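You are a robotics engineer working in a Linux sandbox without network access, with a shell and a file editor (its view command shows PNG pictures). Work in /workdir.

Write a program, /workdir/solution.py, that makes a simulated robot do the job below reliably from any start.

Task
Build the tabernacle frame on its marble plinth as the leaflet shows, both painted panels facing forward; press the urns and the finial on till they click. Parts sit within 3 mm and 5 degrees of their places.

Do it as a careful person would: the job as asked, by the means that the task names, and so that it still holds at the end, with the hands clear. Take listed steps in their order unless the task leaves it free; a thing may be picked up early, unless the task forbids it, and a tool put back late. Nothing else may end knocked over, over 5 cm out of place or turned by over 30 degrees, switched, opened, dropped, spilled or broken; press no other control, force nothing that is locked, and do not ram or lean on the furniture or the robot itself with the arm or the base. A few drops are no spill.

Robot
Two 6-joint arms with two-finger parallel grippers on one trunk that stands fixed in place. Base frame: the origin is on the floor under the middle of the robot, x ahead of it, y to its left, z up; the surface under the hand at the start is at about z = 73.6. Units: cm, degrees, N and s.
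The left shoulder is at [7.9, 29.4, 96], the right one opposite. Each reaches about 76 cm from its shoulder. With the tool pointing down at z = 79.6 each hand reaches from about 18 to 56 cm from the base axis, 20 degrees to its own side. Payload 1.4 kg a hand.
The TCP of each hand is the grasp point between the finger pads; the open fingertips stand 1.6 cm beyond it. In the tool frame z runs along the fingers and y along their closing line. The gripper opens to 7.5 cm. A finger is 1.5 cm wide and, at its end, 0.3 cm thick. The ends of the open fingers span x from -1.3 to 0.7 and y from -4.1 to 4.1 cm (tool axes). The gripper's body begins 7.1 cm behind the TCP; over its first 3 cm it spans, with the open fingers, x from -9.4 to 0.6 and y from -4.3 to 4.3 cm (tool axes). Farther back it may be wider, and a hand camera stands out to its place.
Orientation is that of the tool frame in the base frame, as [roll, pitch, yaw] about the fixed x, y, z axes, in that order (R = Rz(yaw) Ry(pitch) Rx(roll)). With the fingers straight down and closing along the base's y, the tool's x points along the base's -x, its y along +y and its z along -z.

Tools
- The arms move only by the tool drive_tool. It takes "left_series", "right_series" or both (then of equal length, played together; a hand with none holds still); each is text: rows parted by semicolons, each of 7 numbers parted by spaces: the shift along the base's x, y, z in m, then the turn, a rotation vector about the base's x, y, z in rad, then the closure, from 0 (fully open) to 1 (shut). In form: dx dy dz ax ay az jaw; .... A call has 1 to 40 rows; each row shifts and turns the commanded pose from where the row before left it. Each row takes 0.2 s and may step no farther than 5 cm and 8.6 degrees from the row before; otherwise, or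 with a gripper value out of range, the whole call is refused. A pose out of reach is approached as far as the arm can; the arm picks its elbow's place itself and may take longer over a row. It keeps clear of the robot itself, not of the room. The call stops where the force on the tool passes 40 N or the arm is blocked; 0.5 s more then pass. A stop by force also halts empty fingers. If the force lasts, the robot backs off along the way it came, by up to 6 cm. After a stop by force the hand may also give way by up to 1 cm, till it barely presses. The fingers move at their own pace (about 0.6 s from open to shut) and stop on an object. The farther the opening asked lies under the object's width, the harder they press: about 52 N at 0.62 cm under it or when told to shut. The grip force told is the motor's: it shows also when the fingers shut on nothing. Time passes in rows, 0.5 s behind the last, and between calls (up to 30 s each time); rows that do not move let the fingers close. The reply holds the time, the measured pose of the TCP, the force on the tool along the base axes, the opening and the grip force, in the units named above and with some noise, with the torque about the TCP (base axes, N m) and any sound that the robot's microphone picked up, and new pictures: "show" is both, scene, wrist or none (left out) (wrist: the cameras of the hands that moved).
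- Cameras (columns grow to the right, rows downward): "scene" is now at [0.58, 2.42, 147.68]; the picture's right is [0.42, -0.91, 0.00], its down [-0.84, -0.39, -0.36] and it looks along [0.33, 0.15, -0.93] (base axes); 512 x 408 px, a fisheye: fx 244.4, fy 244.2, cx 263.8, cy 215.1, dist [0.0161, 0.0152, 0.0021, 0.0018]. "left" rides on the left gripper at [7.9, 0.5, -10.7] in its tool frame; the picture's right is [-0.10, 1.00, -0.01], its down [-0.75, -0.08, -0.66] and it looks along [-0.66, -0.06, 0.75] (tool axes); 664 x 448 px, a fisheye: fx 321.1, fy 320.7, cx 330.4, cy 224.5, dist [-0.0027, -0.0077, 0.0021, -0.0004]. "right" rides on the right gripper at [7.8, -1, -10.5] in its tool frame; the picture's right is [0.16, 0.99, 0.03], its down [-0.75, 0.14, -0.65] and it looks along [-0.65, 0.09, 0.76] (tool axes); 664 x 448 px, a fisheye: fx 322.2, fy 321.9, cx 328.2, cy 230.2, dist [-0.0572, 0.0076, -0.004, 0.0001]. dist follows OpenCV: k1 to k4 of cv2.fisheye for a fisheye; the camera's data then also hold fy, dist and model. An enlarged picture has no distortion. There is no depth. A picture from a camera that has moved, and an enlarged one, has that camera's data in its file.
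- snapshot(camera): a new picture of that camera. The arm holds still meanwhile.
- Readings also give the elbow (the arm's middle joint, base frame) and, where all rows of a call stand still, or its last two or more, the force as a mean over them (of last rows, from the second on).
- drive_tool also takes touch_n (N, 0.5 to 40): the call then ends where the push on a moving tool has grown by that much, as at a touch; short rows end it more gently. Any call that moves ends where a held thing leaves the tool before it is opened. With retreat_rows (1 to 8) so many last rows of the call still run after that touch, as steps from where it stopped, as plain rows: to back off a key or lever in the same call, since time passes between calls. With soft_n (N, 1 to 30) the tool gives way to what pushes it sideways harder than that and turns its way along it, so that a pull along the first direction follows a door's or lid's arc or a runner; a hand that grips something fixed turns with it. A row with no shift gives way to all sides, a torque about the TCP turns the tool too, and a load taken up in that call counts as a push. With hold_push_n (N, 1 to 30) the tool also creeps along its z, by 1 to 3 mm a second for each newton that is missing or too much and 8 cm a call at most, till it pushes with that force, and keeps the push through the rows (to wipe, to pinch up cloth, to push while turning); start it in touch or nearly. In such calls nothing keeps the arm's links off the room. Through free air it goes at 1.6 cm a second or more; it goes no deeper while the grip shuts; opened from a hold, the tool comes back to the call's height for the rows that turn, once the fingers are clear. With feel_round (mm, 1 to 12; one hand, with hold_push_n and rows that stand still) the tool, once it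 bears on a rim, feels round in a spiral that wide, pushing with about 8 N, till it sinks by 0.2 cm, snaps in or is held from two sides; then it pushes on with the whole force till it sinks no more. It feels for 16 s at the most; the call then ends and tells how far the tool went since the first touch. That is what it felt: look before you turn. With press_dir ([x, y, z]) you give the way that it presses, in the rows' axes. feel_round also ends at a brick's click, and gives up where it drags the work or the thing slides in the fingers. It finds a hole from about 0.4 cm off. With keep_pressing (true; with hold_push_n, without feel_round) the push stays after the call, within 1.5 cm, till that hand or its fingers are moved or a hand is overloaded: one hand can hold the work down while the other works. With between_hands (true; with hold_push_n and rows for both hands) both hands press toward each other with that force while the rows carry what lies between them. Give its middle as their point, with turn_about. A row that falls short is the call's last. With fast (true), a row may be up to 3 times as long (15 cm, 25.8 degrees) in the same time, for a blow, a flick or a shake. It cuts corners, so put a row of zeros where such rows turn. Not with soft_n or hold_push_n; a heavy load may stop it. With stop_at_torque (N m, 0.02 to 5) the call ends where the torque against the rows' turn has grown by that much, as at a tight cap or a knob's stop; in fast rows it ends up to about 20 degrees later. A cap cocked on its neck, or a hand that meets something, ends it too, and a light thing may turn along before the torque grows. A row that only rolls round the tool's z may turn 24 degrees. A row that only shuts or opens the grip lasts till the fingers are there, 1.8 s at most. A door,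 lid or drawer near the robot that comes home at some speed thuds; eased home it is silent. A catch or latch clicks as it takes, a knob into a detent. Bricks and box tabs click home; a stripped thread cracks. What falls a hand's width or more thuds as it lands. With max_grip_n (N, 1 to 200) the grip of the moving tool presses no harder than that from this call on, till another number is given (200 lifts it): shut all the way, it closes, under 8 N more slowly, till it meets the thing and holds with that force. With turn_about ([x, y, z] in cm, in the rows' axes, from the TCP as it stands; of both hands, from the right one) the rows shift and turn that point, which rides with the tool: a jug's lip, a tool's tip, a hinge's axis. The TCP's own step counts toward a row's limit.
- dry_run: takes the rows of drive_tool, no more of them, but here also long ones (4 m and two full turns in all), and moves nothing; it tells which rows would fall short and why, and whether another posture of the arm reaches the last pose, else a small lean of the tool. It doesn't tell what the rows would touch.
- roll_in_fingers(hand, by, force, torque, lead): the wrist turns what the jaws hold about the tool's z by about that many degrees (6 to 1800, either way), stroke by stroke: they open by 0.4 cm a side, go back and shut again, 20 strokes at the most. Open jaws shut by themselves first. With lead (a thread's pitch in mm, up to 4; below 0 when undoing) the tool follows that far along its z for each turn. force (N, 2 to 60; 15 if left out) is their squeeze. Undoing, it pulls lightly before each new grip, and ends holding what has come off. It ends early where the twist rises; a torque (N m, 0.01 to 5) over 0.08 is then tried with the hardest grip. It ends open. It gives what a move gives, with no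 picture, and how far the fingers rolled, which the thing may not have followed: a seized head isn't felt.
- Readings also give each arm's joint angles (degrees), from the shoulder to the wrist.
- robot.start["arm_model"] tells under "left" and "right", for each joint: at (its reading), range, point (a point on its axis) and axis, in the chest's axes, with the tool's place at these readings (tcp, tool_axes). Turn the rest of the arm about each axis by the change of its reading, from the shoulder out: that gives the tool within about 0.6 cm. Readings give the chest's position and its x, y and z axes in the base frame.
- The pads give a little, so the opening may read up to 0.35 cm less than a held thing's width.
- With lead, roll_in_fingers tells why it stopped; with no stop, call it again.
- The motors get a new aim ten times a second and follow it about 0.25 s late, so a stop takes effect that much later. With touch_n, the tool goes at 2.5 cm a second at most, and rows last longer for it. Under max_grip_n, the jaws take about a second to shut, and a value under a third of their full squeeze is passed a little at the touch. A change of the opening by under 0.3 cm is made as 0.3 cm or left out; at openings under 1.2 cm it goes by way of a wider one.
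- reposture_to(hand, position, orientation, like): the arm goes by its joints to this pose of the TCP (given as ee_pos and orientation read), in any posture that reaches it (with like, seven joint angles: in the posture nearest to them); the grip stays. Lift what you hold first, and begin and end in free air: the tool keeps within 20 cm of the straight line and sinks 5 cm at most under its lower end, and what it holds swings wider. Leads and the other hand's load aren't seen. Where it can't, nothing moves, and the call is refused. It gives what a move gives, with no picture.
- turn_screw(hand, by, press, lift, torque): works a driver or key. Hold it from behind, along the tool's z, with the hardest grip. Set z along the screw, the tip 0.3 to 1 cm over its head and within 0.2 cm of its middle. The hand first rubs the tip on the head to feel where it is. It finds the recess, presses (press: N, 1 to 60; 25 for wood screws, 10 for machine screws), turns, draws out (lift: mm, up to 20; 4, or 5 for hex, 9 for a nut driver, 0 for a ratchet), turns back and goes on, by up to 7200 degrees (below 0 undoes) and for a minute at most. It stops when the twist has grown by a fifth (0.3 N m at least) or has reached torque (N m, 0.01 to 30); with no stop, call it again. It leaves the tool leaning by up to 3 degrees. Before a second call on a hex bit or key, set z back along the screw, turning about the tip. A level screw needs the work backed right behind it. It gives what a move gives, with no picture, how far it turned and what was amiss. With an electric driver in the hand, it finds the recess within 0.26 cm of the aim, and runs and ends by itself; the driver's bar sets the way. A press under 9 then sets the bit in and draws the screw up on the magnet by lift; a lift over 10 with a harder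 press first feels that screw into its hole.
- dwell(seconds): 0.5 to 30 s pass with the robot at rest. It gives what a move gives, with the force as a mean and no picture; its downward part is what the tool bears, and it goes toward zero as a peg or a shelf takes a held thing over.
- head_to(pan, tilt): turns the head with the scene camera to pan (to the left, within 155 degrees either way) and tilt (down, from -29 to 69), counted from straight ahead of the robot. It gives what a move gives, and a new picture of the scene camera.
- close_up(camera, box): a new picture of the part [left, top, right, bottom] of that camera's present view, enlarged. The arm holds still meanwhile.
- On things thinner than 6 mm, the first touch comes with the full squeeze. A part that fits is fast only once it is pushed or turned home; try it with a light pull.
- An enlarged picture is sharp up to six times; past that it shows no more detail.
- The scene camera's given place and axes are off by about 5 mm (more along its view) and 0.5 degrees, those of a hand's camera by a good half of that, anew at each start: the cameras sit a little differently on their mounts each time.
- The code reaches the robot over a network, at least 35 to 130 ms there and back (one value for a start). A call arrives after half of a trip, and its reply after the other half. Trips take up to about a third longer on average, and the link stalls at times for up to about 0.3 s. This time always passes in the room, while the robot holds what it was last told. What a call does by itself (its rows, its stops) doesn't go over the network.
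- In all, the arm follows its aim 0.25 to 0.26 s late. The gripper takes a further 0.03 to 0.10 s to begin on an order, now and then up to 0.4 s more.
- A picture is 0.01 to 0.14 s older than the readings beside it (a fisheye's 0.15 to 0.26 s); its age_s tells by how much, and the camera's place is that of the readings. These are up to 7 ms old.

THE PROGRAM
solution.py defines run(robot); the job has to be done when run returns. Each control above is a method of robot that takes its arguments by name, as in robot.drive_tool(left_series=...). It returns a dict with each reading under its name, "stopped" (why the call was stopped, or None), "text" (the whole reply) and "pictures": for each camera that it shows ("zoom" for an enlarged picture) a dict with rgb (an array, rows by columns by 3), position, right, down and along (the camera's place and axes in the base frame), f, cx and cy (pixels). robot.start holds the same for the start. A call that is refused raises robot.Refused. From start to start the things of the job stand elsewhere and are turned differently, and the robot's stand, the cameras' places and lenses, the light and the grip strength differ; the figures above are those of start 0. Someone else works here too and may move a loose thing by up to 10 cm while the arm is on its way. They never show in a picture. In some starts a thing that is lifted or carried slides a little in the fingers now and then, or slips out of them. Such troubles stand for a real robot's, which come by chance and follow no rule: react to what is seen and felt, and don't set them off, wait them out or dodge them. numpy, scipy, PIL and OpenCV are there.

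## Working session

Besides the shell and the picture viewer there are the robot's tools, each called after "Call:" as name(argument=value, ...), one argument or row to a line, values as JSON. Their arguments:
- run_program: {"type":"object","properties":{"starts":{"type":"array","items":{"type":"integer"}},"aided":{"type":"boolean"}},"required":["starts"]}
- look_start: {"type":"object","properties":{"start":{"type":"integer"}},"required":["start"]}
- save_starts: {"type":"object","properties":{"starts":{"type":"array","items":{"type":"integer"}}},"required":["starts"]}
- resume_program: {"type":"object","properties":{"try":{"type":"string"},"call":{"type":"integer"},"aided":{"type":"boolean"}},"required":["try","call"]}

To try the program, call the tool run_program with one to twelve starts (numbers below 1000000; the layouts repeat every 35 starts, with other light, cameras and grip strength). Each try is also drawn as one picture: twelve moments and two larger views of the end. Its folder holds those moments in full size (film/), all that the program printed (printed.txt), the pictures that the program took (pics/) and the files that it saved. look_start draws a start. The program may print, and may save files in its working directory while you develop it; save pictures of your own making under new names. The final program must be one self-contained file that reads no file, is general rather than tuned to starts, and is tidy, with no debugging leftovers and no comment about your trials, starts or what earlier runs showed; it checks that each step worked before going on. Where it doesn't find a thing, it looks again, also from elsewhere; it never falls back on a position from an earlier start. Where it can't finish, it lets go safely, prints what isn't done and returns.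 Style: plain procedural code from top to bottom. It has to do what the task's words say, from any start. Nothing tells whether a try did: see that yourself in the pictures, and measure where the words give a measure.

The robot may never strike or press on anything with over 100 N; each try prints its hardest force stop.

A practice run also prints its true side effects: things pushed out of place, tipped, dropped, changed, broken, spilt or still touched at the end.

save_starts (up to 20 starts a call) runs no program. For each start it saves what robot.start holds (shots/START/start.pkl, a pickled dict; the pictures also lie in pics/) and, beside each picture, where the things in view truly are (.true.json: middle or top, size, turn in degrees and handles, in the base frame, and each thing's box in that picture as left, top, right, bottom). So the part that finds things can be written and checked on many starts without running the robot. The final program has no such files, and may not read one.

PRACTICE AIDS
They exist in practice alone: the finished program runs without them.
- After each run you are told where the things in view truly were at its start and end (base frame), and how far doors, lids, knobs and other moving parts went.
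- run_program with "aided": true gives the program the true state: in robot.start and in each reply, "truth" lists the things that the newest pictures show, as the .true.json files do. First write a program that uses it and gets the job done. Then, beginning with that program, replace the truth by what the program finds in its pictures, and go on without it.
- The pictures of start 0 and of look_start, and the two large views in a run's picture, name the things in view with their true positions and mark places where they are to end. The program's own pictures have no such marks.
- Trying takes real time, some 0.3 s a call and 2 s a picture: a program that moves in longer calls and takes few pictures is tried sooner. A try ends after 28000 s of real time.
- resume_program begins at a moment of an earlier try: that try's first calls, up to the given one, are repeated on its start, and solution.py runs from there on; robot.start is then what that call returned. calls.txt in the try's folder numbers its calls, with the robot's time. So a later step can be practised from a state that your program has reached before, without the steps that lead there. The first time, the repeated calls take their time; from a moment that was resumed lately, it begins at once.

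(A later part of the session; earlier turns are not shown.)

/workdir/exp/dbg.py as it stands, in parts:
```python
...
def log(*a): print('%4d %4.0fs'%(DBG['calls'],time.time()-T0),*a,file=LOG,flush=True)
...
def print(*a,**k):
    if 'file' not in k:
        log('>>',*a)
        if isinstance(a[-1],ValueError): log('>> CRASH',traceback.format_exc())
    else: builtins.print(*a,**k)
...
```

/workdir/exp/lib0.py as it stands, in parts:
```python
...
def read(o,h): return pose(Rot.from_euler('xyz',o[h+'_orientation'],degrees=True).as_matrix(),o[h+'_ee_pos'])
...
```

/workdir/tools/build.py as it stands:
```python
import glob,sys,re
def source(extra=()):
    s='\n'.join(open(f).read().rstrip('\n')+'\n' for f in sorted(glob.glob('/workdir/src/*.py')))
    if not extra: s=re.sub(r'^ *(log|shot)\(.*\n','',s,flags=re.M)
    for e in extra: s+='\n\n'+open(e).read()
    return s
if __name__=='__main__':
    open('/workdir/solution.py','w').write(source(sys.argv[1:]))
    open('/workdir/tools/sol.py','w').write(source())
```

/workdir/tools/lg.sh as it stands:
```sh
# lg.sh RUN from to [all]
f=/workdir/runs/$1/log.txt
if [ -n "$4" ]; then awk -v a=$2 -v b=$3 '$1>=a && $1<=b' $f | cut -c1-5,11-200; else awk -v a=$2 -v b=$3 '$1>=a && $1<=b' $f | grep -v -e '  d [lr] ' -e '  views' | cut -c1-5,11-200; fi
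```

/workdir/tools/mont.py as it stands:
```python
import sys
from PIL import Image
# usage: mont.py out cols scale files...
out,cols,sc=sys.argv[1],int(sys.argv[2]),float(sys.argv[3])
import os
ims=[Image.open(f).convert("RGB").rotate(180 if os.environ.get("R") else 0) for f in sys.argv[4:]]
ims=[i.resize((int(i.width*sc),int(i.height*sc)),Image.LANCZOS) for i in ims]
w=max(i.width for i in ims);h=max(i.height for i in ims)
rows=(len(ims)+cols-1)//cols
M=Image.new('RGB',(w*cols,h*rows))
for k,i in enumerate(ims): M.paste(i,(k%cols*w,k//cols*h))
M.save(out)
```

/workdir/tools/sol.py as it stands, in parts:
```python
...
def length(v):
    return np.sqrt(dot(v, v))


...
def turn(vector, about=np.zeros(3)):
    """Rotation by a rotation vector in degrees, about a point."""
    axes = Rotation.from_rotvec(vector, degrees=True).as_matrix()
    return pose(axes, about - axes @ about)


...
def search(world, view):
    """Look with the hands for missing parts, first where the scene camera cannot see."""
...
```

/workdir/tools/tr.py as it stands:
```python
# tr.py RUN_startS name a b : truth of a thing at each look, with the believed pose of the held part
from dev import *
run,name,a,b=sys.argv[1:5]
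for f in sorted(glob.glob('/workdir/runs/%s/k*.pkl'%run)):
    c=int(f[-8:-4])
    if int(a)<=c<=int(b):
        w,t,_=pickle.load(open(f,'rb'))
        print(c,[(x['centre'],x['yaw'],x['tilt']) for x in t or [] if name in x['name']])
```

```bash
cd /workdir/tools && cat > rel.py <<'E'
# rel.py RUN_startS kind a b : true place of the nearest part of that kind in the plinth's frame, at each look, next to the log's hov lines
from dev import *
import re
run,name,a,b=sys.argv[1:5]
P=None
for f in sorted(glob.glob('/workdir/runs/%s/k*.pkl'%run)):
    c=int(f[-8:-4])
    if c>int(b): break
    w,t,_=pickle.load(open(f,'rb'))
    P=([x for x in t or [] if 'plinth' in x['name']]+[P])[0]
    if c>=int(a):
        R=turn(-P['yaw']*Z)[:3,:3]
        held=[ar for ar in w['arms'] if ar['held']]
        xs=[x for x in t or [] if name in x['name']]
        if held and xs:
            x=min(xs,key=lambda x:length(np.array(x['centre'])-held[0]['held']['pose'][:3,3]))
            L=[l[11:].strip()[:60] for l in open('/workdir/runs/%s/log.txt'%run) if c<=int(l[:4])<=c+2 and re.search('hov|low|wig',l)]
            print(c,np.array(x['centre'])-P['centre'],(x['yaw']-P['yaw']+45)%90-45,x['tilt'],*L[:2])
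E
python rel.py 033_start20 pedestal 236 345 | cut -c1-170; python tr.py 033_start20 pedestal 345 360 | tail -1; python tr.py 033_start20 plinth 300 360 | tail -1
```

```text
238 [ 7.1 -0.3  4.2] 0.0 0 hov [0. 0. 0.] [0.23 0.02 0.3 ] [ 0.1 -0.5 -0. ] sight 30
240 [ 7.2 -0.3  4.6] 0.0 1 hov [0. 0. 0.] [0.23 0.02 0.3 ] [ 0.1 -0.5 -0. ] sight 30 hov [0. 0. 0.] [ 0.03 -0.02  0.01] [-0.   0.1 -0. ] sight 30
242 [ 7.  -0.4  4.3] 0.0 0 hov [0. 0. 0.] [ 0.03 -0.02  0.01] [-0.   0.1 -0. ] sight 30 low 0.32 [0.24 0.31 1.1 ] [ 0.8 -0.5 -0.1] [2. 2. 1.]
246 [ 7.1 -0.4  4. ] 0.0 0 hov [0.14 0.08 0.  ] [-0.04 -0.12 -0.27] [-0.3 -0.   0.4] si hov [0.14 0.08 0.  ] [ 0.02 -0.09  0.12] [ 0.1 -0.  -0. ] si
248 [ 7.1 -0.4  4.4] 0.0 1 hov [0.14 0.08 0.  ] [ 0.02 -0.09  0.12] [ 0.1 -0.  -0. ] si low 0.32 [0.35 0.29 1.1 ] [ 0.7 -0.7 -0.1] [0. 1. 1.]
252 [ 6.8 -0.1  4.2] 0.0 1 hov [-0.08  0.13  0.  ] [-0.03  0.18 -0.07] [0.3 0.1 0.4] si hov [-0.08  0.13  0.  ] [0.   0.09 0.3 ] [-0.1 -0.2  0.1] si
254 [ 6.9 -0.1  4.6] 0.0 0 hov [-0.08  0.13  0.  ] [0.   0.09 0.3 ] [-0.1 -0.2  0.1] si low 0.32 [0.12 0.45 1.09] [ 0.5 -0.9 -0.1] [-2. -3.  2.]
258 [ 6.8 -0.5  4. ] 0.0 0 hov [-0.14 -0.08  0.  ] [ 0.   -0.03 -0.29] [-0.3  0.1  0.3] low 0.32 [-0.    0.04  0.99] [ 0.2 -0.4  0.1] [-3. -3.  1.]
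262 [ 7.  -0.6  4.3] -1.0 0 hov [ 0.08 -0.13  0.  ] [ 0.01 -0.14  0.01] [ 0.   0.2 -0.3] hov [ 0.08 -0.13  0.  ] [-0.02 -0.15 -0.16] [-0.1  0.4  0.1]
264 [ 7.  -0.6  4.2] 0.0 1 hov [ 0.08 -0.13  0.  ] [-0.02 -0.15 -0.16] [-0.1  0.4  0.1] hov [ 0.08 -0.13  0.  ] [ 0.03  0.16 -0.18] [0.  0.1 0.1] si
266 [ 7.  -0.3  4.1] 0.0 0 hov [ 0.08 -0.13  0.  ] [ 0.03  0.16 -0.18] [0.  0.1 0.1] si hov [ 0.08 -0.13  0.  ] [-0.02 -0.1  -0.16] [-0.3  0.1  0.3]
268 [ 7.  -0.6  4.1] 0.0 0 hov [ 0.08 -0.13  0.  ] [-0.02 -0.1  -0.16] [-0.3  0.1  0.3] low 0.32 [0.11 0.   1.  ] [ 0.2 -0.3  0.3] [-3. -3.  1.]
272 [ 7.1 -0.3  4.1] 0.0 0 hov [0.28 0.16 0.  ] [-0.17 -0.1  -0.23] [-0.   0.3  0.2] si hov [0.28 0.16 0.  ] [-0.05  0.14  0.15] [-0.2 -0.2  0. ] si
274 [ 7.1 -0.1  4.5] 0.0 0 hov [0.28 0.16 0.  ] [-0.05  0.14  0.15] [-0.2 -0.2  0. ] si hov [0.28 0.16 0.  ] [-0.05 -0.05  0.01] [-0.1  0.3  0.2] si
276 [ 7.2 -0.3  4.3] 0.0 0 hov [0.28 0.16 0.  ] [-0.05 -0.05  0.01] [-0.1  0.3  0.2] si low 0.32 [0.36 0.34 1.06] [ 0.4 -0.2  0.1] [-4. -5.  1.]
280 [ 6.9 -0.2  4.2] 0.0 0 hov [0.06 0.22 0.  ] [-0.07 -0.05 -0.11] [-0.2 -0.1  0.2] si low 0.32 [0.13 0.38 1.08] [ 0.4 -0.6  0.2] [-3. -4.  0.]
284 [ 7.1 -0.6  4.2] -1.0 0 hov [ 0.22 -0.06  0.  ] [-0.04 -0.15 -0.08] [-0.   0.1 -0.1] hov [ 0.22 -0.06  0.  ] [-0.06 -0.02  0.14] [-0.1  0.1  0.2]
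286 [ 7.1 -0.4  4.5] 0.0 0 hov [ 0.22 -0.06  0.  ] [-0.06 -0.02  0.14] [-0.1  0.1  0.2] low 0.32 [0.25 0.16 1.05] [ 0.2 -0.2  0.1] [-2. -2.  2.]
290 [ 6.8 -0.5  4.5] -1.0 0 hov [-0.28 -0.16  0.  ] [0.14 0.03 0.17] [ 0.1 -0.1 -0.2] si hov [-0.28 -0.16  0.  ] [0.14 0.07 0.07] [-0.1 -0.1  0.2] si
292 [ 6.8 -0.5  4.4] 0.0 0 hov [-0.28 -0.16  0.  ] [0.14 0.07 0.07] [-0.1 -0.1  0.2] si hov [-0.28 -0.16  0.  ] [ 0.14  0.13 -0.04] [ 0.1 -0.2  0. ]
294 [ 6.8 -0.4  4.3] -1.0 0 hov [-0.28 -0.16  0.  ] [ 0.14  0.13 -0.04] [ 0.1 -0.2  0. ] hov [-0.28 -0.16  0.  ] [ 0.12 -0.17  0.01] [-0.2 -0.3  0. ]
296 [ 6.8 -0.7  4.3] -1.0 0 hov [-0.28 -0.16  0.  ] [ 0.12 -0.17  0.01] [-0.2 -0.3  0. ] low 0.32 [ 0.01 -0.06  1.  ] [ 0.5 -0.9 -0.1] [3. 3. 0.]
300 [ 6.8 -0.3  4.4] -1.0 0 hov [-0.22  0.06  0.  ] [0.09 0.02 0.03] [-0.1 -0.1  0.1] si low 0.32 [-0.09  0.21  1.07] [ 0.2 -0.4 -0. ] [-2. -3.  1.]
304 [ 6.8 -0.5  4.5] -1.0 0 hov [-0.06 -0.22  0.  ] [-0.11  0.07  0.21] [ 0.1 -0.1  0.1] hov [-0.06 -0.22  0.  ] [-0.11 -0.05 -0.46] [0.1 0.3 0.3] si
306 [ 6.8 -0.6  3.9] -1.0 1 hov [-0.06 -0.22  0.  ] [-0.11 -0.05 -0.46] [0.1 0.3 0.3] si hov [-0.06 -0.22  0.  ] [-0.11 -0.04  0.04] [-0.2  0.2  0.2]
308 [ 6.8 -0.6  4.4] -1.0 0 hov [-0.06 -0.22  0.  ] [-0.11 -0.04  0.04] [-0.2  0.2  0.2] hov [-0.06 -0.22  0.  ] [-0.1  -0.    0.01] [-0.4  0.5  0.2]
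310 [ 6.8 -0.6  4.3] -1.0 1 hov [-0.06 -0.22  0.  ] [-0.1  -0.    0.01] [-0.4  0.5  0.2] low 0.32 [-0.03 -0.08  1.02] [ 0.1 -0.1  0.1] [ 0. -1.  1.]
314 [ 6.8 -0.1  4.4] -1.0 0 hov [-0.15  0.26  0.  ] [ 0.05 -0.04  0.05] [-0.1  0.   0.1] low 0.32 [0.05 0.47 1.07] [ 0.6 -0.8  0.1] [1. 1. 2.]
318 [ 6.9 -0.6  4.3] -1.0 0 hov [ 0.15 -0.26  0.  ] [-0.19  0.03 -0.  ] [0.1 0.2 0.6] si hov [ 0.15 -0.26  0.  ] [-0.2  -0.13 -0.43] [-0.3  0.4  0.1]
320 [ 6.9 -0.7  3.9] -1.0 1 hov [ 0.15 -0.26  0.  ] [-0.2  -0.13 -0.43] [-0.3  0.4  0.1] hov [ 0.15 -0.26  0.  ] [-0.04  0.03 -0.05] [-0.1  0.2  0.1]
322 [ 7.1 -0.6  4.3] -1.0 0 hov [ 0.15 -0.26  0.  ] [-0.04  0.03 -0.05] [-0.1  0.2  0.1] low 0.32 [ 0.13 -0.03  0.87] [ 0.4 -0.3  0. ] [1. 1. 1.]
341 [-7.   0.2  2.7] 0.0 0
344 [ 7.  -0.4  2.7] -1.0 0
353 [([38.4, 15.2, 78.3], 88.0, 0), ([52.4, 14.6, 78.3], 87.0, 0)]
353 [([45.4, 15.0, 75.6], -2.0, 0)]
```

```bash
cd /workdir/tools && sed -i 's/c<=int(l\[:4\])<=c+2 and re.search(.hov|low|wig.,l)/(c<=int(l[:4])<=c+1 and "hov" in l) or (c<=int(l[:4])<=c+2 and re.search("low|wig",l))/; s/l\[11:\].strip()\[:60\]/re.sub(" +"," ",l[11:].strip())[:56]/' rel.py && python rel.py 033_start21 pedestal 110 200 | grep low | cut -c1-150; python tr.py 033_start21 pedestal 190 215 | tail -1; python tr.py 033_start21 plinth 100 215 | tail -1; echo;  python rel.py 033_start31 pedestal 128 200 | grep low | cut -c1-150; python tr.py 033_start31 pedestal 200 225 | tail -1; python tr.py 033_start31 plinth 100 215 | tail -1; echo; python rel.py 033_start28 pedestal 117 170 | grep low | cut -c1-150; python tr.py 033_start28 pedestal 170 195 | tail -1; python tr.py 033_start28 plinth 100 195 | tail -1; echo; python rel.py 033_start31 base 282 350 | grep low | cut -c1-150; python tr.py 033_start31 base 350 400 | tail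 -1
```

```text
113 [-2.  -6.6  4.4] 0.0 0 hov [0. 0. 0.] [0.05 0.07 0.09] [ 0.3 0.1 -0. ] sight 75 low 0.32 [0.14 0.17 1.06] [ 0.4 -0.2 -0. ] [1. 0. 5.]
124 [-2.  -6.5  4.3] 0.0 0 hov [0.04 0.15 0. ] [-0. -0.01 -0. ] [-0.2 0.2 -0.2] sig low 0.32 [0.05 0.23 1.08] [-0.1 -0. -0.1] [2. 2. 4.]
129 [-2.3 -6.5  4.2] 0.0 0 hov [-0.15 0.04 0. ] [-0.04 0.08 -0.11] [ 0.2 -0. 0.1] s low 0.32 [-0.14 0.15 1.07] [ 0.3 -0.2 0.2] [2. 2. 6.]
134 [-2.1 -6.7  4.4] 0.0 0 hov [-0.04 -0.15 0. ] [0.03 0.08 0.08] [-0.1 -0.1 -0.1]  low 0.32 [-0.11 -0.18 1.11] [-0.3 0.1 -0.1] [1. 1. 5.]
145 [-1.9 -6.6  4.2] 0.0 1 hov [ 0.15 -0.04 0. ] [ 0.05 0.03 -0.03] [ 0.9 -0.5 -0.1 low 0.32 [0.25 0.1 1.12] [ 1.1 -0.7 0. ] [2. 2. 5.]
159 [-2.  -6.4  4.2] 0.0 0 hov [0.08 0.31 0. ] [-0.05 -0.13 -0.03] [-0.3 0.2 -0.1]  low 0.32 [0.11 0.19 1.1 ] [-0.4 -0.2 -0.1] [1. 1. 5.]
164 [-2.2 -6.4  4.3] 0.0 0 hov [-0.11 0.2 0. ] [ 0.02 0.02 -0.03] [ 0. -0. -0.] sig low 0.32 [-0.12 0.26 1.09] [-0. -0.1 0. ] [-2. -2. 4.]
169 [-1.8 -6.5  4.2] 0.0 0 hov [0.2 0.11 0. ] [ 0.05 -0. -0.1 ] [-0.1 0. -0. ] sigh low 0.32 [0.25 0.15 1.09] [ 0.1 -0.1 0.1] [-0. -1. 5.]
180 [-2.2 -6.8  4.2] 0.0 1 hov [-0.08 -0.31 0. ] [-0.01 0.07 -0.11] [-0.1 0. -0.1]  low 0.32 [-0.04 -0.09 0.31] [ 0.4 -0.3 -0.1] [-2. -3. 1.
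208 [([37.2, -2.7, 79.1], 163.0, 0), ([41.3, 10.6, 79.1], -108.0, 0)]
208 [([39.3, 4.0, 76.4], -107.0, 0)]

158 [1.5 7.2 4.4] 0.0 0 hov [0. 0. 0.] [-0.14 0.05 -0.07] [ 0.1 0.4 -0.2] sight  low 0.38 [-0.12 0.08 1.15] [-0. 0.1 -0.2] [-0. 0. 5.]
172 [1.5 7.3 4.6] 0.0 0 hov [0.06 0.15 0. ] [-0.2 0.03 0.12] [0.2 0.5 0.1] sight low 0.38 [-0.07 0.09 1.13] [0. 0. 0.] [1. 1. 5.]
180 [1.5 7.2 4.6] 0.0 0 hov [-0.14 0.06 0. ] [-0.05 -0.04 0.08] [-0. -0. 0.1] si low 0.38 [-0.17 0.02 1.11] [-0.1 -0. 0.1] [-1. 1. 4.]
191 [1.5 7.  4.5] 0.0 0 hov [-0.06 -0.15 0. ] [-0.09 -0. -0.03] [ 0.1 0.3 -0.2]  low 0.38 [-0.09 -0.17 1.12] [-0.1 -0.1 -0.2] [ 4. -1. 4.
225 [([48.8, 10.6, 79.2], 77.0, 0), ([45.5, -4.6, 83.1], 167.0, 0)]
215 [([47.2, 3.5, 76.3], -103.0, 0)]

145 [-2.2 -6.6  4.3] 0.0 0 hov [0. 0. 0.] [-0.04 0.02 0.08] [-0.1 0.2 0.1] sight 74 low 0.32 [0.12 0.16 1.09] [ 0.3 -0.2 0. ] [2. 1. 4.]
150 [-2.  -6.4  4.3] 0.0 0 hov [0.04 0.15 0. ] [0.06 0.07 0.05] [ 0.1 -0. 0.1] sigh low 0.32 [0.12 0.24 1.07] [ 0.1 -0.1 0.1] [1. 1. 4.]
155 [-2.4 -6.6  4.2] 0.0 0 hov [-0.14 0.04 0. ] [-0.08 -0.01 -0.04] [-0. 0.1 0.2] s low 0.32 [-0.13 0.13 1.08] [ 0.2 -0.2 0.1] [1. 0. 4.]
163 [-2.2 -6.8  4.3] 0.0 0 hov [-0.04 -0.15 0. ] [-0.01 -0.01 0.05] [-0. -0. -0.1]  low 0.32 [ 0.07 -0.01 0.91] [ 0.2 -0.2 -0.1] [1. 1. 3.]
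194 [([41.7, 10.4, 78.8], -108.0, 0), ([46.0, 23.6, 78.8], 72.0, 0)]
194 [([43.8, 17.0, 76.1], -108.0, 0)]

301 [1.7 7.1 7.2] -40.0 1 hov [0. 0. 0.] [-0.01 -0.05 0.2 ] [-0.4 0.3 -0.1] sight  low -0.01 [0.16 0.01 0.73] [ 0.2 -0.5 -0.1] [ 1. -1. 4.]
311 [1.7 6.9 7.1] -40.0 1 hov [-0.13 -0.09 0. ] [ 0.04 -0.18 0.12] [-0.7 0.2 0.2]  low -0.01 [-0.02 -0.21 0.73] [-0.4 -0.2 0.2] [-0. 0. 4.]
321 [1.8 7.  6.9] -40.0 1 hov [ 0.09 -0.12 0. ] [-0.08 -0.09 -0.07] [-0.6 0.5 -0.  low -0.01 [ 0.11 -0.21 0.73] [-0.1 -0.2 -0.1] [ 3. -2. 4
331 [1.9 7.2 7. ] -40.0 1 hov [0.13 0.09 0. ] [-0.03 -0.1 0.04] [-0.7 0.3 0.1] sig low -0.01 [0.25 0.01 0.72] [-0.2 -0.1 0. ] [ 2. -2. 4.]
341 [1.6 7.2 7. ] -40.0 1 hov [-0.09 0.12 0. ] [-0.08 -0.13 0.03] [-0.5 0.4 0.2] s low -0.01 [-0.08 0.01 0.17] [-0.1 0.4 0.2] [-0. 0. 2.]
395 [([45.5, -3.6, 83.4], 114.0, 0), ([48.9, 10.6, 82.1], 127.0, 0)]
```

```bash
cd /workdir/tools && cat replay.py rp.sh dev.py ed.py; ls /workdir/v/*.txt | head -30; df -h /workdir | tail -1
```

```text
# replay.py TAG part nparts [k=v..] : redo the looks of each recorded insertion; error = where the estimate puts the part when it was truly seated
from dev import *
import sol,re
class Fake:
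    def __init__(s,run): s.run=run;s.calls={int(l.split()[0]):l.split()[3] for l in open(f'/workdir/runs/{run}/calls.txt')}
    def snapshot(s,camera): return {'pictures':{camera:pic_at(s.run,s.c)}}
    def close_up(s,camera,box):
        if s.calls.get(s.c+1)!='close_up': raise KeyError
        return {'pictures':{'zoom':pic_at(s.run,s.c+1)}}
_g=sol.glance
def g(*a):
    try: return _g(*a)
    except KeyError: return []
sol.glance=g
vec=lambda t:[np.array(x.split(),float) for x in re.findall(r'\[([^\]]*)\]',t)]
def cases(pats):
    for d in sorted(sum([glob.glob('/workdir/runs/'+p+'_start*') for p in pats],[])):
        cur=None
        for l in open(d+'/log.txt'):
            t=l[11:].strip()
            if t.startswith('=='): cur=dict(run=d.split('/')[-1],kind=t.split()[1],looks=[],low=None)
            elif not cur: continue
            elif t.startswith('look'): c=int(l[:4])
            elif t.startswith('held'): cur['looks'].append(c)
            elif t.startswith('hov'): v=vec(t);cur['hov']=v[0]+v[1]
            elif t.startswith(('low','wig')): cur['low']=vec(t)[0];yield from [dict(cur,looks=list(cur['looks']))]*((cur['run'],int(l[:4])) in(('031_start42',289),('031_start42',297),('031_start42',336)))
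            elif t.startswith('>>'): cur=None
            elif t.startswith('seen') and cur['low'] is not None: yield cur;cur=None
if __name__=='__main__':
  tag,i,n=sys.argv[1],int(sys.argv[2]),int(sys.argv[3])
  for kv in sys.argv[4:]: k,v=kv.split('=');setattr(sol,k,eval(v))
  out=[]
  for cs in list(cases(['029','031']))[i::n]:
    looks=cs['looks'] if len(cs['looks'])<=4 else cs['looks'][-3:]
    w=load_world('%s/k%04d'%(cs['run'],looks[0]));w['robot']=r=Fake(cs['run']);arm=[a for a in w['arms'] if a['held']][0];p=arm['held']
    for c in looks:
        r.c=c;v=sol.look(w,arm);first=c==cs['looks'][0];m=sol.see_held(w,arm,v,*([-.05] if first else []))
        if not first: sol.see_frame(w,v)
    seat=min((s for s in open_seats(w) if s[0]==p['kind']),key=lambda s:length((seat_pose(w,s)-p['pose'])[:3,3]))
    sl=SLIDE.get(p['kind'],0);rel=(p['pose']-seat_pose(w,seat))[:3,3]-sl*Z
    out.append((cs['run'],looks[-1],p['kind'],cs['low'],cs['low']+rel-cs['hov']-(seat[3]*w['scale']-sl+.45)*Z,m))
  pickle.dump(out,open(f'/tmp/rp_{tag}_{i}.pkl','wb'))
cd /workdir/tools; export OMP_NUM_THREADS=1 OPENBLAS_NUM_THREADS=1; t=$1; shift; python replay.py $t 0 2 "$@" & sleep 4; python replay.py $t 1 2 "$@"; wait
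python - <<F
import pickle,numpy as np
np.set_printoptions(precision=3,suppress=True)
o=sum([pickle.load(open(f'/tmp/rp_${t}_{i}.pkl','rb')) for i in(0,1)],[])
for n,k in(('logged',3),('$t',4)):
    e=np.array([r[k] for r in o]);z=np.array([r[k][2] for r in o if r[2] not in('capital','urn','finial')]);l=np.hypot(*(e[:,:2]-np.median(e[:,:2],0)).T)
    print(n,len(o),'med',np.median(e[:,:2],0),'lat',np.percentile(l,[50,80,95,100]),'z',np.percentile(z,[0,5,20,50,80,95,100]))
for r in o:
    if np.hypot(*r[4][:2])>.3 or abs(r[4][2]-.12*(r[2] in('urn','finial')))>.22 and r[2]!='capital': print('  ',r[0],r[1],r[2],r[3],r[4].round(2))
print('m',np.percentile([r[5] for r in o],[0,5,20,50]))
F
import sys,pickle,os,time,json,glob; sys.path.insert(0,'/workdir/tools')
import build; open('/workdir/tools/sol.py','w').write(build.source())
from sol import *
import sol,lay
np.set_printoptions(precision=2,suppress=True,linewidth=200)
KIND={'marble plinth':'plinth','blue pedestal':'pedestal','column base':'base','red column':'column','column capital':'capital','blue apron panel':'apron','gilt sill':'sill','landscape panel':'landscape','blue frieze':'frieze','gilt cornice':'cornice','gilt pediment':'pediment','gilt urn':'urn','red finial':'finial'}
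SC=np.load('/workdir/v/scales.npy')*.9955
PIECES=kit_pieces()
def true_things(truth,s):
    out=[]
    for t in truth:
        if t['tilt'] or t['name'] not in KIND: continue
        k=KIND[t['name']];sh=shape(PIECES[k],SC[s%35])
        out.append(dict(kind=k,shape=sh,pose=shift(t['centre'][:2]+[t['foot_top_z'][0]])@turn(t['yaw']*Z)))
    return out
def rgb_of(view):
    return np.clip(view['rgb']-30,0,255).astype(np.uint8)
def draw(view,things,occ,sc=1):
    im=cv2.resize(rgb_of(view)[...,::-1],None,fx=sc,fy=sc,interpolation=cv2.INTER_CUBIC)
    for t in things:
        p,_,w,_=seen_contour(view,t,occ)
        for u,k in zip(project(view,p),w): cv2.circle(im,tuple(np.round(((u+.5)*sc-.5)*8).astype(int)),4,(0,255,0) if k>.5 else (255,0,255),-1,cv2.LINE_AA,3)
    return im
def sheet(ims,cols,out='/workdir/v/a.png'):
    h=max(i.shape[0] for i in ims);w=max(i.shape[1] for i in ims)
    M=np.zeros((h*((len(ims)+cols-1)//cols),w*cols,3),np.uint8)
    for k,i in enumerate(ims): M[k//cols*h:k//cols*h+i.shape[0],k%cols*w:k%cols*w+i.shape[1]]=i
    cv2.imwrite(out,M)
def label(im,t): 
    im=np.ascontiguousarray(im);cv2.putText(im,str(t),(3,15),0,.5,(0,0,0),3);cv2.putText(im,str(t),(3,15),0,.5,(0,255,0));return im
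def load_world(path):
    w=pickle.load(open('/workdir/runs/'+path+'.pkl','rb'))[0];furnish(w);return w
def load_pic(path):
    p=json.load(open('/workdir/runs/'+path+'.json'));p['rgb']=cv2.imread('/workdir/runs/'+path+'.png')[...,::-1];return p
def pic_at(run,call):
    calls=[l.split() for l in open(f'/workdir/runs/{run}/calls.txt')]
    ids=[int(c[0]) for c in calls if c[3] in('snapshot','close_up','head_to')]
    files=sorted((f for f in glob.glob(f'/workdir/runs/{run}/pics/*.png') if '/000_' not in f),key=lambda f:int(f.split('/')[-1].split('_')[0]))
    return load_pic(files[ids.index(call)-len(ids)][len('/workdir/runs/'):-4])
def with_grips(w):
    w['grips']={k:grips(k,w['shapes'][k],w['scale']) for k in PINCHES};return w
def view_at(run,c):
    w=load_world('%s/k%04d'%(run,c));p=pic_at(run,c)
    arm=min(w['arms'],key=lambda a:length((a['read']@a['mount'])[:3,3]-p['position']))
    v=locate_hand(w,arm,p);arm['read']=camera_pose(p)@inverse(arm['mount']);arm['joints']=solve_joints(arm,arm['read'])[0];trim_to(arm,v['camera'])
    return w,arm,v
import re
def sub(f,a,b):
    import glob
    f=glob.glob('/workdir/src/'+f+'*')[0] if '/' not in f else '/workdir/'+f
    s=open(f).read();assert s.count(a)==1,(f,s.count(a),a);open(f,'w').write(s.replace(a,b))
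def fn(name,new):
    """replace a top-level function in src"""
    import glob
    for f in glob.glob('/workdir/src/*.py'):
        s=open(f).read();m=re.search(r'^def %s\(.*?(?=\n\n\n|\Z)'%name,s,re.S|re.M)
        if m:
            t=s[:m.start()]+new.strip('\n')+s[m.end():] if new.strip() else s[:m.start()]+s[m.end():].lstrip('\n')
            open(f,'w').write(t.rstrip('\n')+'\n');return
    raise KeyError(name)
/dev/vda        252G  6.6G   75G   9% /ls: cannot access '/workdir/v/*.txt': No such file or directory
```

```bash
cd /workdir/tools && bash lg.sh 033_start21 314 333 | cut -c1-130; bash lg.sh 033_start21 364 385 | grep -v look | cut -c1-130;  bash lg.sh 033_start21 450 497 | cut -c1-130; python tr.py 033_start21 'red column' 318 500 | awk '{k=$0; sub(/^[0-9]+ /,"",k); if(k!=p) print; p=k}' | cut -c1-100 | awk 'NR<5 || NR>14'
```

```text
 314     seen [0.65 0.33 0.36 0.44] [-0.03  0.02  0.  ] [-0.31 -0.06 -0.  ] 2
 314  dump column
 314  == column 8 right True w1.8 tilt 30 30
 317    look right [ 28.  43.  86.  52. 121. -82.] m0.94 d0.13 a0.27
 320    look right [ 25.  46.  91.  42. 122. -86.] m0.93 d0.10 a0.29
 327    look right [ 25.  43.  89.  47. 122. -86.] m0.91 d0.08 a0.23
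 327    held column m0.79 [ 0.3  -0.07  0.11] [0.89 5.81 0.44] w 1.73
 329    look right [ 62.  60.  36.  77. 116. -99.] m0.90 d0.05 a0.09
 329    held column m0.89 [0.1  0.01 0.14] [-0.33  3.36 -0.11] w 1.73
 331    look right [ 62.  60.  41.  74. 112. -99.] m0.90 d0.16 a0.17
 331    held column m0.72 [-0.13  0.01 -0.46] [-0.02  0.33 -0.  ] w 1.73
 333    look right [  61.   60.   40.   73.  112. -100.] m0.90 d0.16 a0.16
 333    held column m0.70 [-0.  0. -0.] [-0. -0. -0.] w 1.73
 333      hov [0. 0. 0.] [0.11 0.27 0.64] [ 0.5 -0.4  0.1] sight 171
 366    held column m0.98 [-0.83 -0.05  0.37] [ -0.41 -14.7   -0.23] w 1.72
 366      hov [-0.32  0.05  0.  ] [-1.75  0.68 -0.16] [ 4.3 14.  -0.3] sight 171
 368    held column m0.97 [ 0. -0. -0.] [ 0. -0. -0.] w 1.72
 368      hov [-0.32  0.05  0.  ] [-0.67  0.29 -0.21] [ 1.5  4.4 -0.2] sight 171
 370    held column m0.98 [-0. -0.  0.] [-0. -0. -0.] w 1.72
 370      hov [-0.32  0.05  0.  ] [-0.3  -0.15 -0.35] [ 0.3  2.3 -0.4] sight 171
 372    held column m0.95 [0. 0. 0.] [-0.  0.  0.] w 1.72
 372      hov [-0.32  0.05  0.  ] [-0.1  -0.02  0.1 ] [ 0.3  1.  -0.2] sight 171
 373      low 0.04 [-0.35  0.08  0.42] [ 0.5  0.8 -0.1] [-1.  1.  2.]
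 374      wig      [-0.12  0.19  0.45] [ 0.8  0.4 -0.1] [ 0. -1.  1.]
 375      low -0.35 [-0.1   0.19  0.43] [ 0.8  0.3 -0.1] [1. 2. 2.]
 376      wig      [-0.04  0.17  0.43] [ 0.9 -0.1 -0.2] [1. 3. 2.]
 380     seen [ 0.37  0.1   0.15 -0.12] [-0.24  0.03 -0.01] [-0.29 -2.   -0.  ] 1
 380  dump column
 380  == column 7 right True w1.8 tilt 10 10
 450    look right [ 46.  40.  72.  49.  83. -22.] m0.92 d0.06 a0.13
 451    held landscape m0.96 [-0. -0. -0.] [0. 0. 0.] w 0.83
 451      hov [0.04 0.15 0.  ] [-0.02  0.08  0.03] [0.  0.2 0.1] sight 74
 452      low -0.06 [0.02 0.23 0.03] [0.1 0.1 0.2] [0. 0. 1.]
 453      low -0.40 [0.04 0.23 0.01] [0.2 0.1 0.1] [ 0. -0.  3.]
 457    look right [ 45.  36.  73.  52.  83. -23.] m0.81 d0.08 a0.15
 458     seen [0.8  0.55 0.07 0.61] [ 0.03  0.11 -0.01] [-0.14  0.14 -0.17] 2
 458  dump capital
 458  == capital 9 right True w2.8 tilt 30 30
 460    look right [-14.   0. 148.  18.  65. -61.] m0.79 d0.14 a0.18
 463    look right [-10.  10. 150.   3.  66. -56.] m0.77 d0.04 a0.06
 468    look right [ -9.   4. 147.  13.  66. -56.] m0.77 d0.05 a0.02
 468    held capital m0.94 [-0.08 -0.06  0.05] [-0.03  0.02 -0.08] w 2.72
 471    look right [ 47.  46.  43.  61.  80. -19.] m0.72 d0.12 a0.11
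 471    held capital m0.93 [-0. -0. -0.] [-0. -0. -0.] w 2.72
 472  >> Setback: the frame is not where it was
 475    look right [ 47.  52.  26.  72.  80. -19.] m0.76 d0.08 a0.10
 475    held capital m0.93 [-0. -0. -0.] [-0. -0.  0.] w 2.72
 477    look right [ 59.  37. 100.  12.  90.   1.] m0.89 d0.09 a0.24
 477    held capital m0.88 [-0.  0. -0.] [ 0. -0.  0.] w 2.72
 484    look right [ 58.  32. 108.   8.  91.   2.] m0.88 d0.06 a0.20
 494    find ['column'] [] missing ['column']
 496    look left [13. 48. 70. 57. 62. 57.] m0.88 d0.15 a0.23
 496    find ['column'] [('column', 0.63, 91)] missing []
 496  dump column
 496  == column 23 left False w1.8 tilt 19 19
320 [([49.7, -24.0, 80.4], 50.0, 0), ([50.1, -30.4, 80.4], 169.0, 0)]
327 [([49.6, -24.1, 83.6], 48.0, 0), ([50.1, -30.4, 80.4], 169.0, 0)]
329 [([41.5, 10.7, 91.6], 97.0, 5), ([50.1, -30.4, 80.4], 169.0, 0)]
331 [([40.4, 10.9, 88.8], 97.0, 10), ([50.1, -30.4, 80.4], 169.0, 0)]
366 [([41.1, 10.8, 88.9], 93.0, 10), ([50.1, -30.4, 80.4], 169.0, 0)]
368 [([41.1, 10.8, 89.0], 93.0, 0), ([50.1, -30.4, 80.4], 169.0, 0)]
370 [([41.3, 10.4, 88.9], 93.0, 2), ([50.1, -30.4, 80.4], 169.0, 0)]
372 [([41.3, 10.6, 89.4], 93.0, 3), ([50.1, -30.4, 80.4], 169.0, 0)]
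380 [([49.0, 9.4, 76.6], 79.0, 105), ([50.1, -30.4, 80.4], 169.0, 0)]
393 [([49.0, 9.4, 76.6], 79.0, 105), ([50.0, -30.3, 84.1], 170.0, 1)]
397 [([49.0, 9.4, 76.6], 79.0, 105), ([37.5, -2.7, 91.6], 62.0, 0)]
399 [([49.0, 9.4, 76.6], 79.0, 105), ([37.0, -2.3, 89.2], 62.0, 0)]
401 [([49.0, 9.4, 76.6], 79.0, 105), ([37.3, -2.6, 88.7], 62.0, 0)]
403 [([49.0, 9.4, 76.6], 79.0, 105), ([37.2, -2.6, 88.9], 62.0, 0)]
409 [([49.0, 9.4, 76.6], 79.0, 105), ([37.2, -2.6, 87.6], 62.0, 0)]
```

```bash
cd /workdir/runs/033_start21 && ls o03[2-8]* | tr '\n' ' '; python /workdir/tools/mont.py /workdir/v/a.png 3 0.7 o0327_column.jpg o0329_column.jpg o0331_column.jpg o0366_column.jpg o0372_column.jpg o0380_after.jpg
```

```text
o0327_column.jpg o0329_column.jpg o0331_column.jpg o0333_column.jpg o0335_column.jpg o0337_column.jpg o0341_column.jpg o0348_column.jpg o0350_column.jpg o0352_column.jpg o0354_column.jpg o0358_column.jpg o0362_column.jpg o0366_column.jpg o0368_column.jpg o0370_column.jpg o0372_column.jpg o0380_after.jpg 
```

View /workdir/v/a.png

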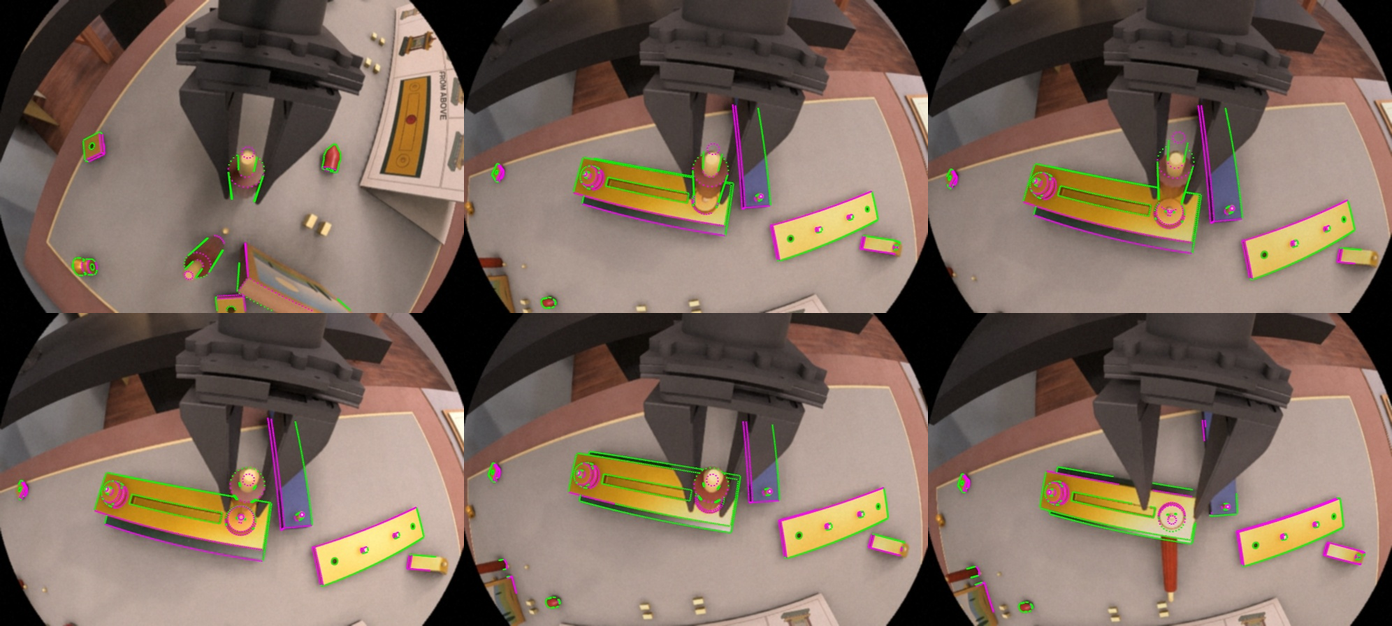

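```bash
cd /workdir/tools && cat > heldstat.py <<'E'
import glob,re,sys,numpy as np
np.set_printoptions(precision=2,suppress=True,linewidth=200)
vec=lambda t:[np.array(x.replace(',',' ').split(),float) for x in re.findall(r'\[([^\]\[]*)\]',t)]
S={}
for d in sorted(sum([glob.glob('/workdir/runs/%s_start*'%a) for a in sys.argv[1:]],[])):
    n=0;L=open(d+'/log.txt').read().split('\n');pv=None
    for i,l in enumerate(L):
        t=l[11:].strip()
        if t.startswith('=='): n=0;kind=t.split()[1];tilt=t.split()[-1];prev=None
        elif t.startswith('views'): v=vec(t);nt=int(t.split()[-1])
        elif t.startswith('seen'): S.setdefault(kind,[]).append(vec(t)[0].max())
        elif t.startswith('held'):
            n+=1;a,b=vec(t);m=float(t.split()[2][1:])
            if n>1 and (np.linalg.norm(a)>.12 or np.linalg.norm(b)>2.5):
                nx=[x[11:].split()[2] for x in L[i+1:i+40] if 'held '+kind in x][:2]
                print(d[-11:],l[:4],kind[:5],tilt,'n%d'%n,'prev %.2f/%.2f'%prev,'A',v[-1][:2],'nv',len(v)-1,nt,'m',m,a,b.round(),*nx)
            prev=(v[-1].max(),m)
for k,s in S.items(): print(k,np.sort(s)[:7],np.median(s).round(2))
E
python heldstat.py 032 033
```

```text
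Traceback (most recent call last):
  File "/workdir/tools/heldstat.py", line 10, in <module>
    elif t.startswith('views'): v=vec(t);nt=int(t.split()[-1])
                                            ~~~^^^^^^^^^^^^^^^
ValueError: invalid literal for int() with base 10: '0.01]'
```

```bash
cd /workdir/tools && sed -i "s/nt=int(t.split()\[-1\])/nt=t.split()[-1]/" heldstat.py && python heldstat.py 033 | cut -c1-170; echo; python heldstat.py 032 | cut -c1-170 | grep -v _start
```

```text
033_start20  345 sill 0 n2 prev 1.03/0.99 A [0.88 0.93] nv 2 2 m 0.98 [ 0.07 -0.01  0.23] [-0. -0. -0.] m0.97 m0.95
033_start21  143 pedes 0 n11 prev 0.90/0.96 A [0.61 0.86] nv 2 2 m 0.96 [ 0.04 -0.02  0.23] [ 0. -2. -0.] m0.94 m0.94
033_start21  329 colum 30 n2 prev 0.59/0.79 A [0.54 0.58] nv 1 2 m 0.89 [0.1  0.01 0.14] [-0.  3. -0.] m0.72 m0.70
033_start21  331 colum 30 n3 prev 0.58/0.89 A [0.5  0.36] nv 1 44 m 0.72 [-0.13  0.01 -0.46] [-0.  0. -0.] m0.70 m0.70
033_start21  366 colum 30 n14 prev 0.53/0.63 A [0.5  0.42] nv 1 44 m 0.98 [-0.83 -0.05  0.37] [ -0. -15.  -0.] m0.97 m0.98
033_start26  234 base 50 n3 prev 0.76/0.84 A [0.7  0.72] nv 2 2 m 0.84 [-0.07  0.    0.15] [ 0. -0. -0.] m0.87 m0.85
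033_start26  328 lands 20 n2 prev 0.93/0.96 A [0.81 0.89] nv 2 2 m 0.95 [-0.27  0.05  0.05] [-0. -0.  0.] m0.97 m0.97
033_start26  446 friez 30 n2 prev 1.00/0.96 A [0.56 0.84] nv 2 2 m 0.97 [ 0.12  0.   -0.02] [-0. -3. -0.] m0.92 m0.92
033_start26  476 corni 40 n2 prev 0.95/0.95 A [0.6  0.92] nv 2 2 m 0.97 [ 0.11  0.02 -0.09] [-0. -2. -1.] m0.98 m0.98
033_start26  597 urn 90 n9 prev 0.67/0.73 A [0.62 0.57] nv 1 44 m 0.9 [-0.37  0.05  0.33] [-0.  7. -0.] m0.68 m0.68
033_start26  600 urn 90 n10 prev 0.62/0.90 A [0.35 0.56] nv 2 44 m 0.68 [ 0.2  -0.   -0.24] [-0. -1. -0.] m0.68 m0.69
033_start27   73 apron 10 n2 prev 0.66/0.75 A [0.1  0.15] nv 2 44 m 0.94 [ 0.12 -0.05 -0.5 ] [-0.  7.  0.] m0.99 m0.99
033_start27   76 apron 10 n3 prev 0.57/0.94 A [0.46 0.77] nv 2 2 m 0.99 [ 0.1   0.07 -0.33] [ 0. -1.  0.] m0.99 m0.96
033_start27  397 lands 70 n2 prev 0.64/0.99 A [0.2  0.23] nv 2 44 m 0.98 [-0.46  0.03 -0.61] [-0.  2.  0.] m0.97 m0.98
033_start27  527 corni 20 n2 prev 1.01/0.98 A [0.8  0.89] nv 2 2 m 0.96 [-0.11  0.02  0.09] [ 1.  1. -0.] m0.97 m0.98
033_start27  567 pedim 40 n2 prev 0.33/0.81 A [0.63 0.82] nv 2 2 m 0.95 [-0.5  -0.02  0.26] [0. 2. 0.] m0.96 m0.96
033_start28  475 corni 20 n2 prev 0.95/0.96 A [0.74 0.82] nv 2 2 m 0.9 [ 0.06  0.13 -0.11] [ 0.  0. -0.] m0.92 m0.87
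033_start28  484 corni 20 n5 prev 0.83/0.87 A [0.82 0.83] nv 2 2 m 0.94 [-0.06 -0.09  0.1 ] [-0. -0. -0.] m0.94
apron [0.51 0.58 0.61 0.65 0.66 0.68 0.72] 0.66
pedestal [0.6  0.64 0.65 0.67 0.69 0.7  0.73] 0.74
sill [0.05 0.79 0.8  0.82 0.83 0.84 0.92] 0.82
base [0.54 0.58 0.58 0.59 0.63 0.64 0.65] 0.65
column [0.37 0.58 0.67 0.76 0.79 0.81 0.84] 0.87
landscape [0.27 0.58 0.69 0.76 0.8  0.81 0.9 ] 0.76
capital [0.57 0.74 0.77 0.81 0.81 0.83 0.83] 0.83
frieze [0.71 0.75 0.82 0.84 0.88 0.9 ] 0.83
cornice [0.78 0.82 0.84 0.85 0.88 0.9 ] 0.84
pediment [0.79 0.79 0.8  0.8  0.85 0.91] 0.8
finial [0.68 0.75 0.76 0.79 0.8  0.9 ] 0.78
urn [0.02 0.64 0.65 0.65 0.8  0.84 0.87] 0.84

apron [0.64 0.67 0.67 0.68 0.68 0.7  0.71] 0.68
pedestal [0.04 0.63 0.64 0.66 0.66 0.7  0.73] 0.74
sill [0.75 0.78 0.79 0.83 0.86 0.89 0.94] 0.83
base [0.44 0.48 0.5  0.51 0.51 0.54 0.55] 0.57
column [0.72 0.76 0.82 0.83 0.86 0.86 0.87] 0.88
landscape [0.72 0.76 0.77 0.78 0.8  0.87] 0.78
capital [0.67 0.68 0.69 0.71 0.72 0.73 0.78] 0.76
frieze [0.77 0.77 0.79 0.81 0.85 0.91] 0.8
cornice [0.79 0.81 0.84 0.84 0.86 0.88] 0.84
pediment [0.6  0.65 0.7  0.76 0.84] 0.7
finial [0.62 0.87 0.91 0.91 0.93] 0.91
urn [0.57 0.62 0.68 0.7  0.73 0.77 0.81] 0.75
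```

```bash
cd /workdir/tools && cat heldset.py; for c in 69 394 563; do bash lg.sh 033_start27 $((c-16)) $c all | grep -e == -e views -e held -e look | cut -c1-150; done; cd ../runs/033_start27; python /workdir/tools/mont.py /workdir/v/a.png 3 0.7 o0069_apron.jpg o0394_landscape.jpg o0563_pediment.jpg o0076_apron.jpg o0397_landscape.jpg o0567_pediment.jpg
```

```text
# cases of held parts: (run, call of look)
from dev import *
import re
class Fake:
    def __init__(s,run,c): s.run=run;s.c=c
    def close_up(s,**k):
        p=pic_at(s.run,s.c+1);return {'pictures':{'zoom':p}}
def cases(runs):
    for d in sorted(sum([glob.glob('/workdir/runs/'+a+'*') for a in runs],[])):
        run=d.split('/')[-1];n=0;look=None
        for l in open(d+'/log.txt'):
            t=l[11:].strip()
            if t.startswith('=='): n=0
            if t.startswith('look'): look=int(l[:4])
            if t.startswith('held'):
                n+=1
                if n in(1,3): yield run,look,int(l[:4])>look,t.split()[1],float(t.split()[2][1:])
def prep(run,c,zoom):
    w,arm,v=view_at(run,c);w['robot']=Fake(run,c);part=arm['held']
    things=blockers(w)+fingers(arm)
    g=glance(w,part,things) if zoom else []
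    return w,arm,v,g
  55    look left [ 28.  32. 108.  -4. 120.   8.] m0.93 d0.08 a0.31
  55  == apron 9 left True w0.8 tilt 10 10
  57    look left [ 7. 65. 43. 66. 76. 96.] m0.83 d0.80 a0.61
  60    look left [ 7. 70. 41. 62. 76. 98.] m0.75 d0.48 a0.46
  68    look left [ 7. 68. 41. 66. 77. 98.] m0.72 d0.63 a0.52
  69    views [array([ 0.87, 40.41]), array([ 0.67, 57.3 ])] [0.24 0.57 0.66] 3
  69    held apron m0.75 [-0.14 -0.03  0.4 ] [ 0.07 -6.19 -0.58] w 0.65
 380    look right [  8.  16. 159. -70.  84.  49.] m0.93 d0.05 a0.05
 381  == landscape 22 left True w0.9 tilt 70 70
 383    look left [ 24.  59.  60.  -1.  33. -38.] m0.84 d0.12 a0.08
 386    look left [ 27.  71.  42.   4.  35. -37.] m0.80 d0.79 a0.49
 393    look left [ 27.  72.  31.  14.  35. -36.] m0.84 d0.76 a1.11
 394    views [array([ 0.96, 51.32]), array([  1. , 190.6])] [0.43 0.4  0.49 0.64 0.07 0.12] 46
 394    held landscape m0.99 [ 0.31 -0.04  0.92] [ 0.13  0.46 -0.29] w 0.86
 549    look left [ 18.  25.  67.  70.  70. -55.] m0.83 d0.06 a0.14
 550  == pediment 19 left True w2.3 tilt 40 40
 553    look left [-10.  63.  49.  46. 123.  58.] m0.95 d0.32 a0.21
 556    look left [-13.  71.  41.  44. 123.  56.] m0.92 d0.52 a0.28
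 562    look left [-14.  71.  34.  51. 122.  56.] m0.55 d0.00 a0.00
 563    views [array([ 0.79, 76.3 ]), array([  0.83, 135.7 ])] [0.25 0.24 0.33 0.22 0.07 0.11] 47
 563    held pediment m0.81 [ 0.45  0.02 -0.2 ] [-0.27 -2.85 -0.49] w 2.2
```

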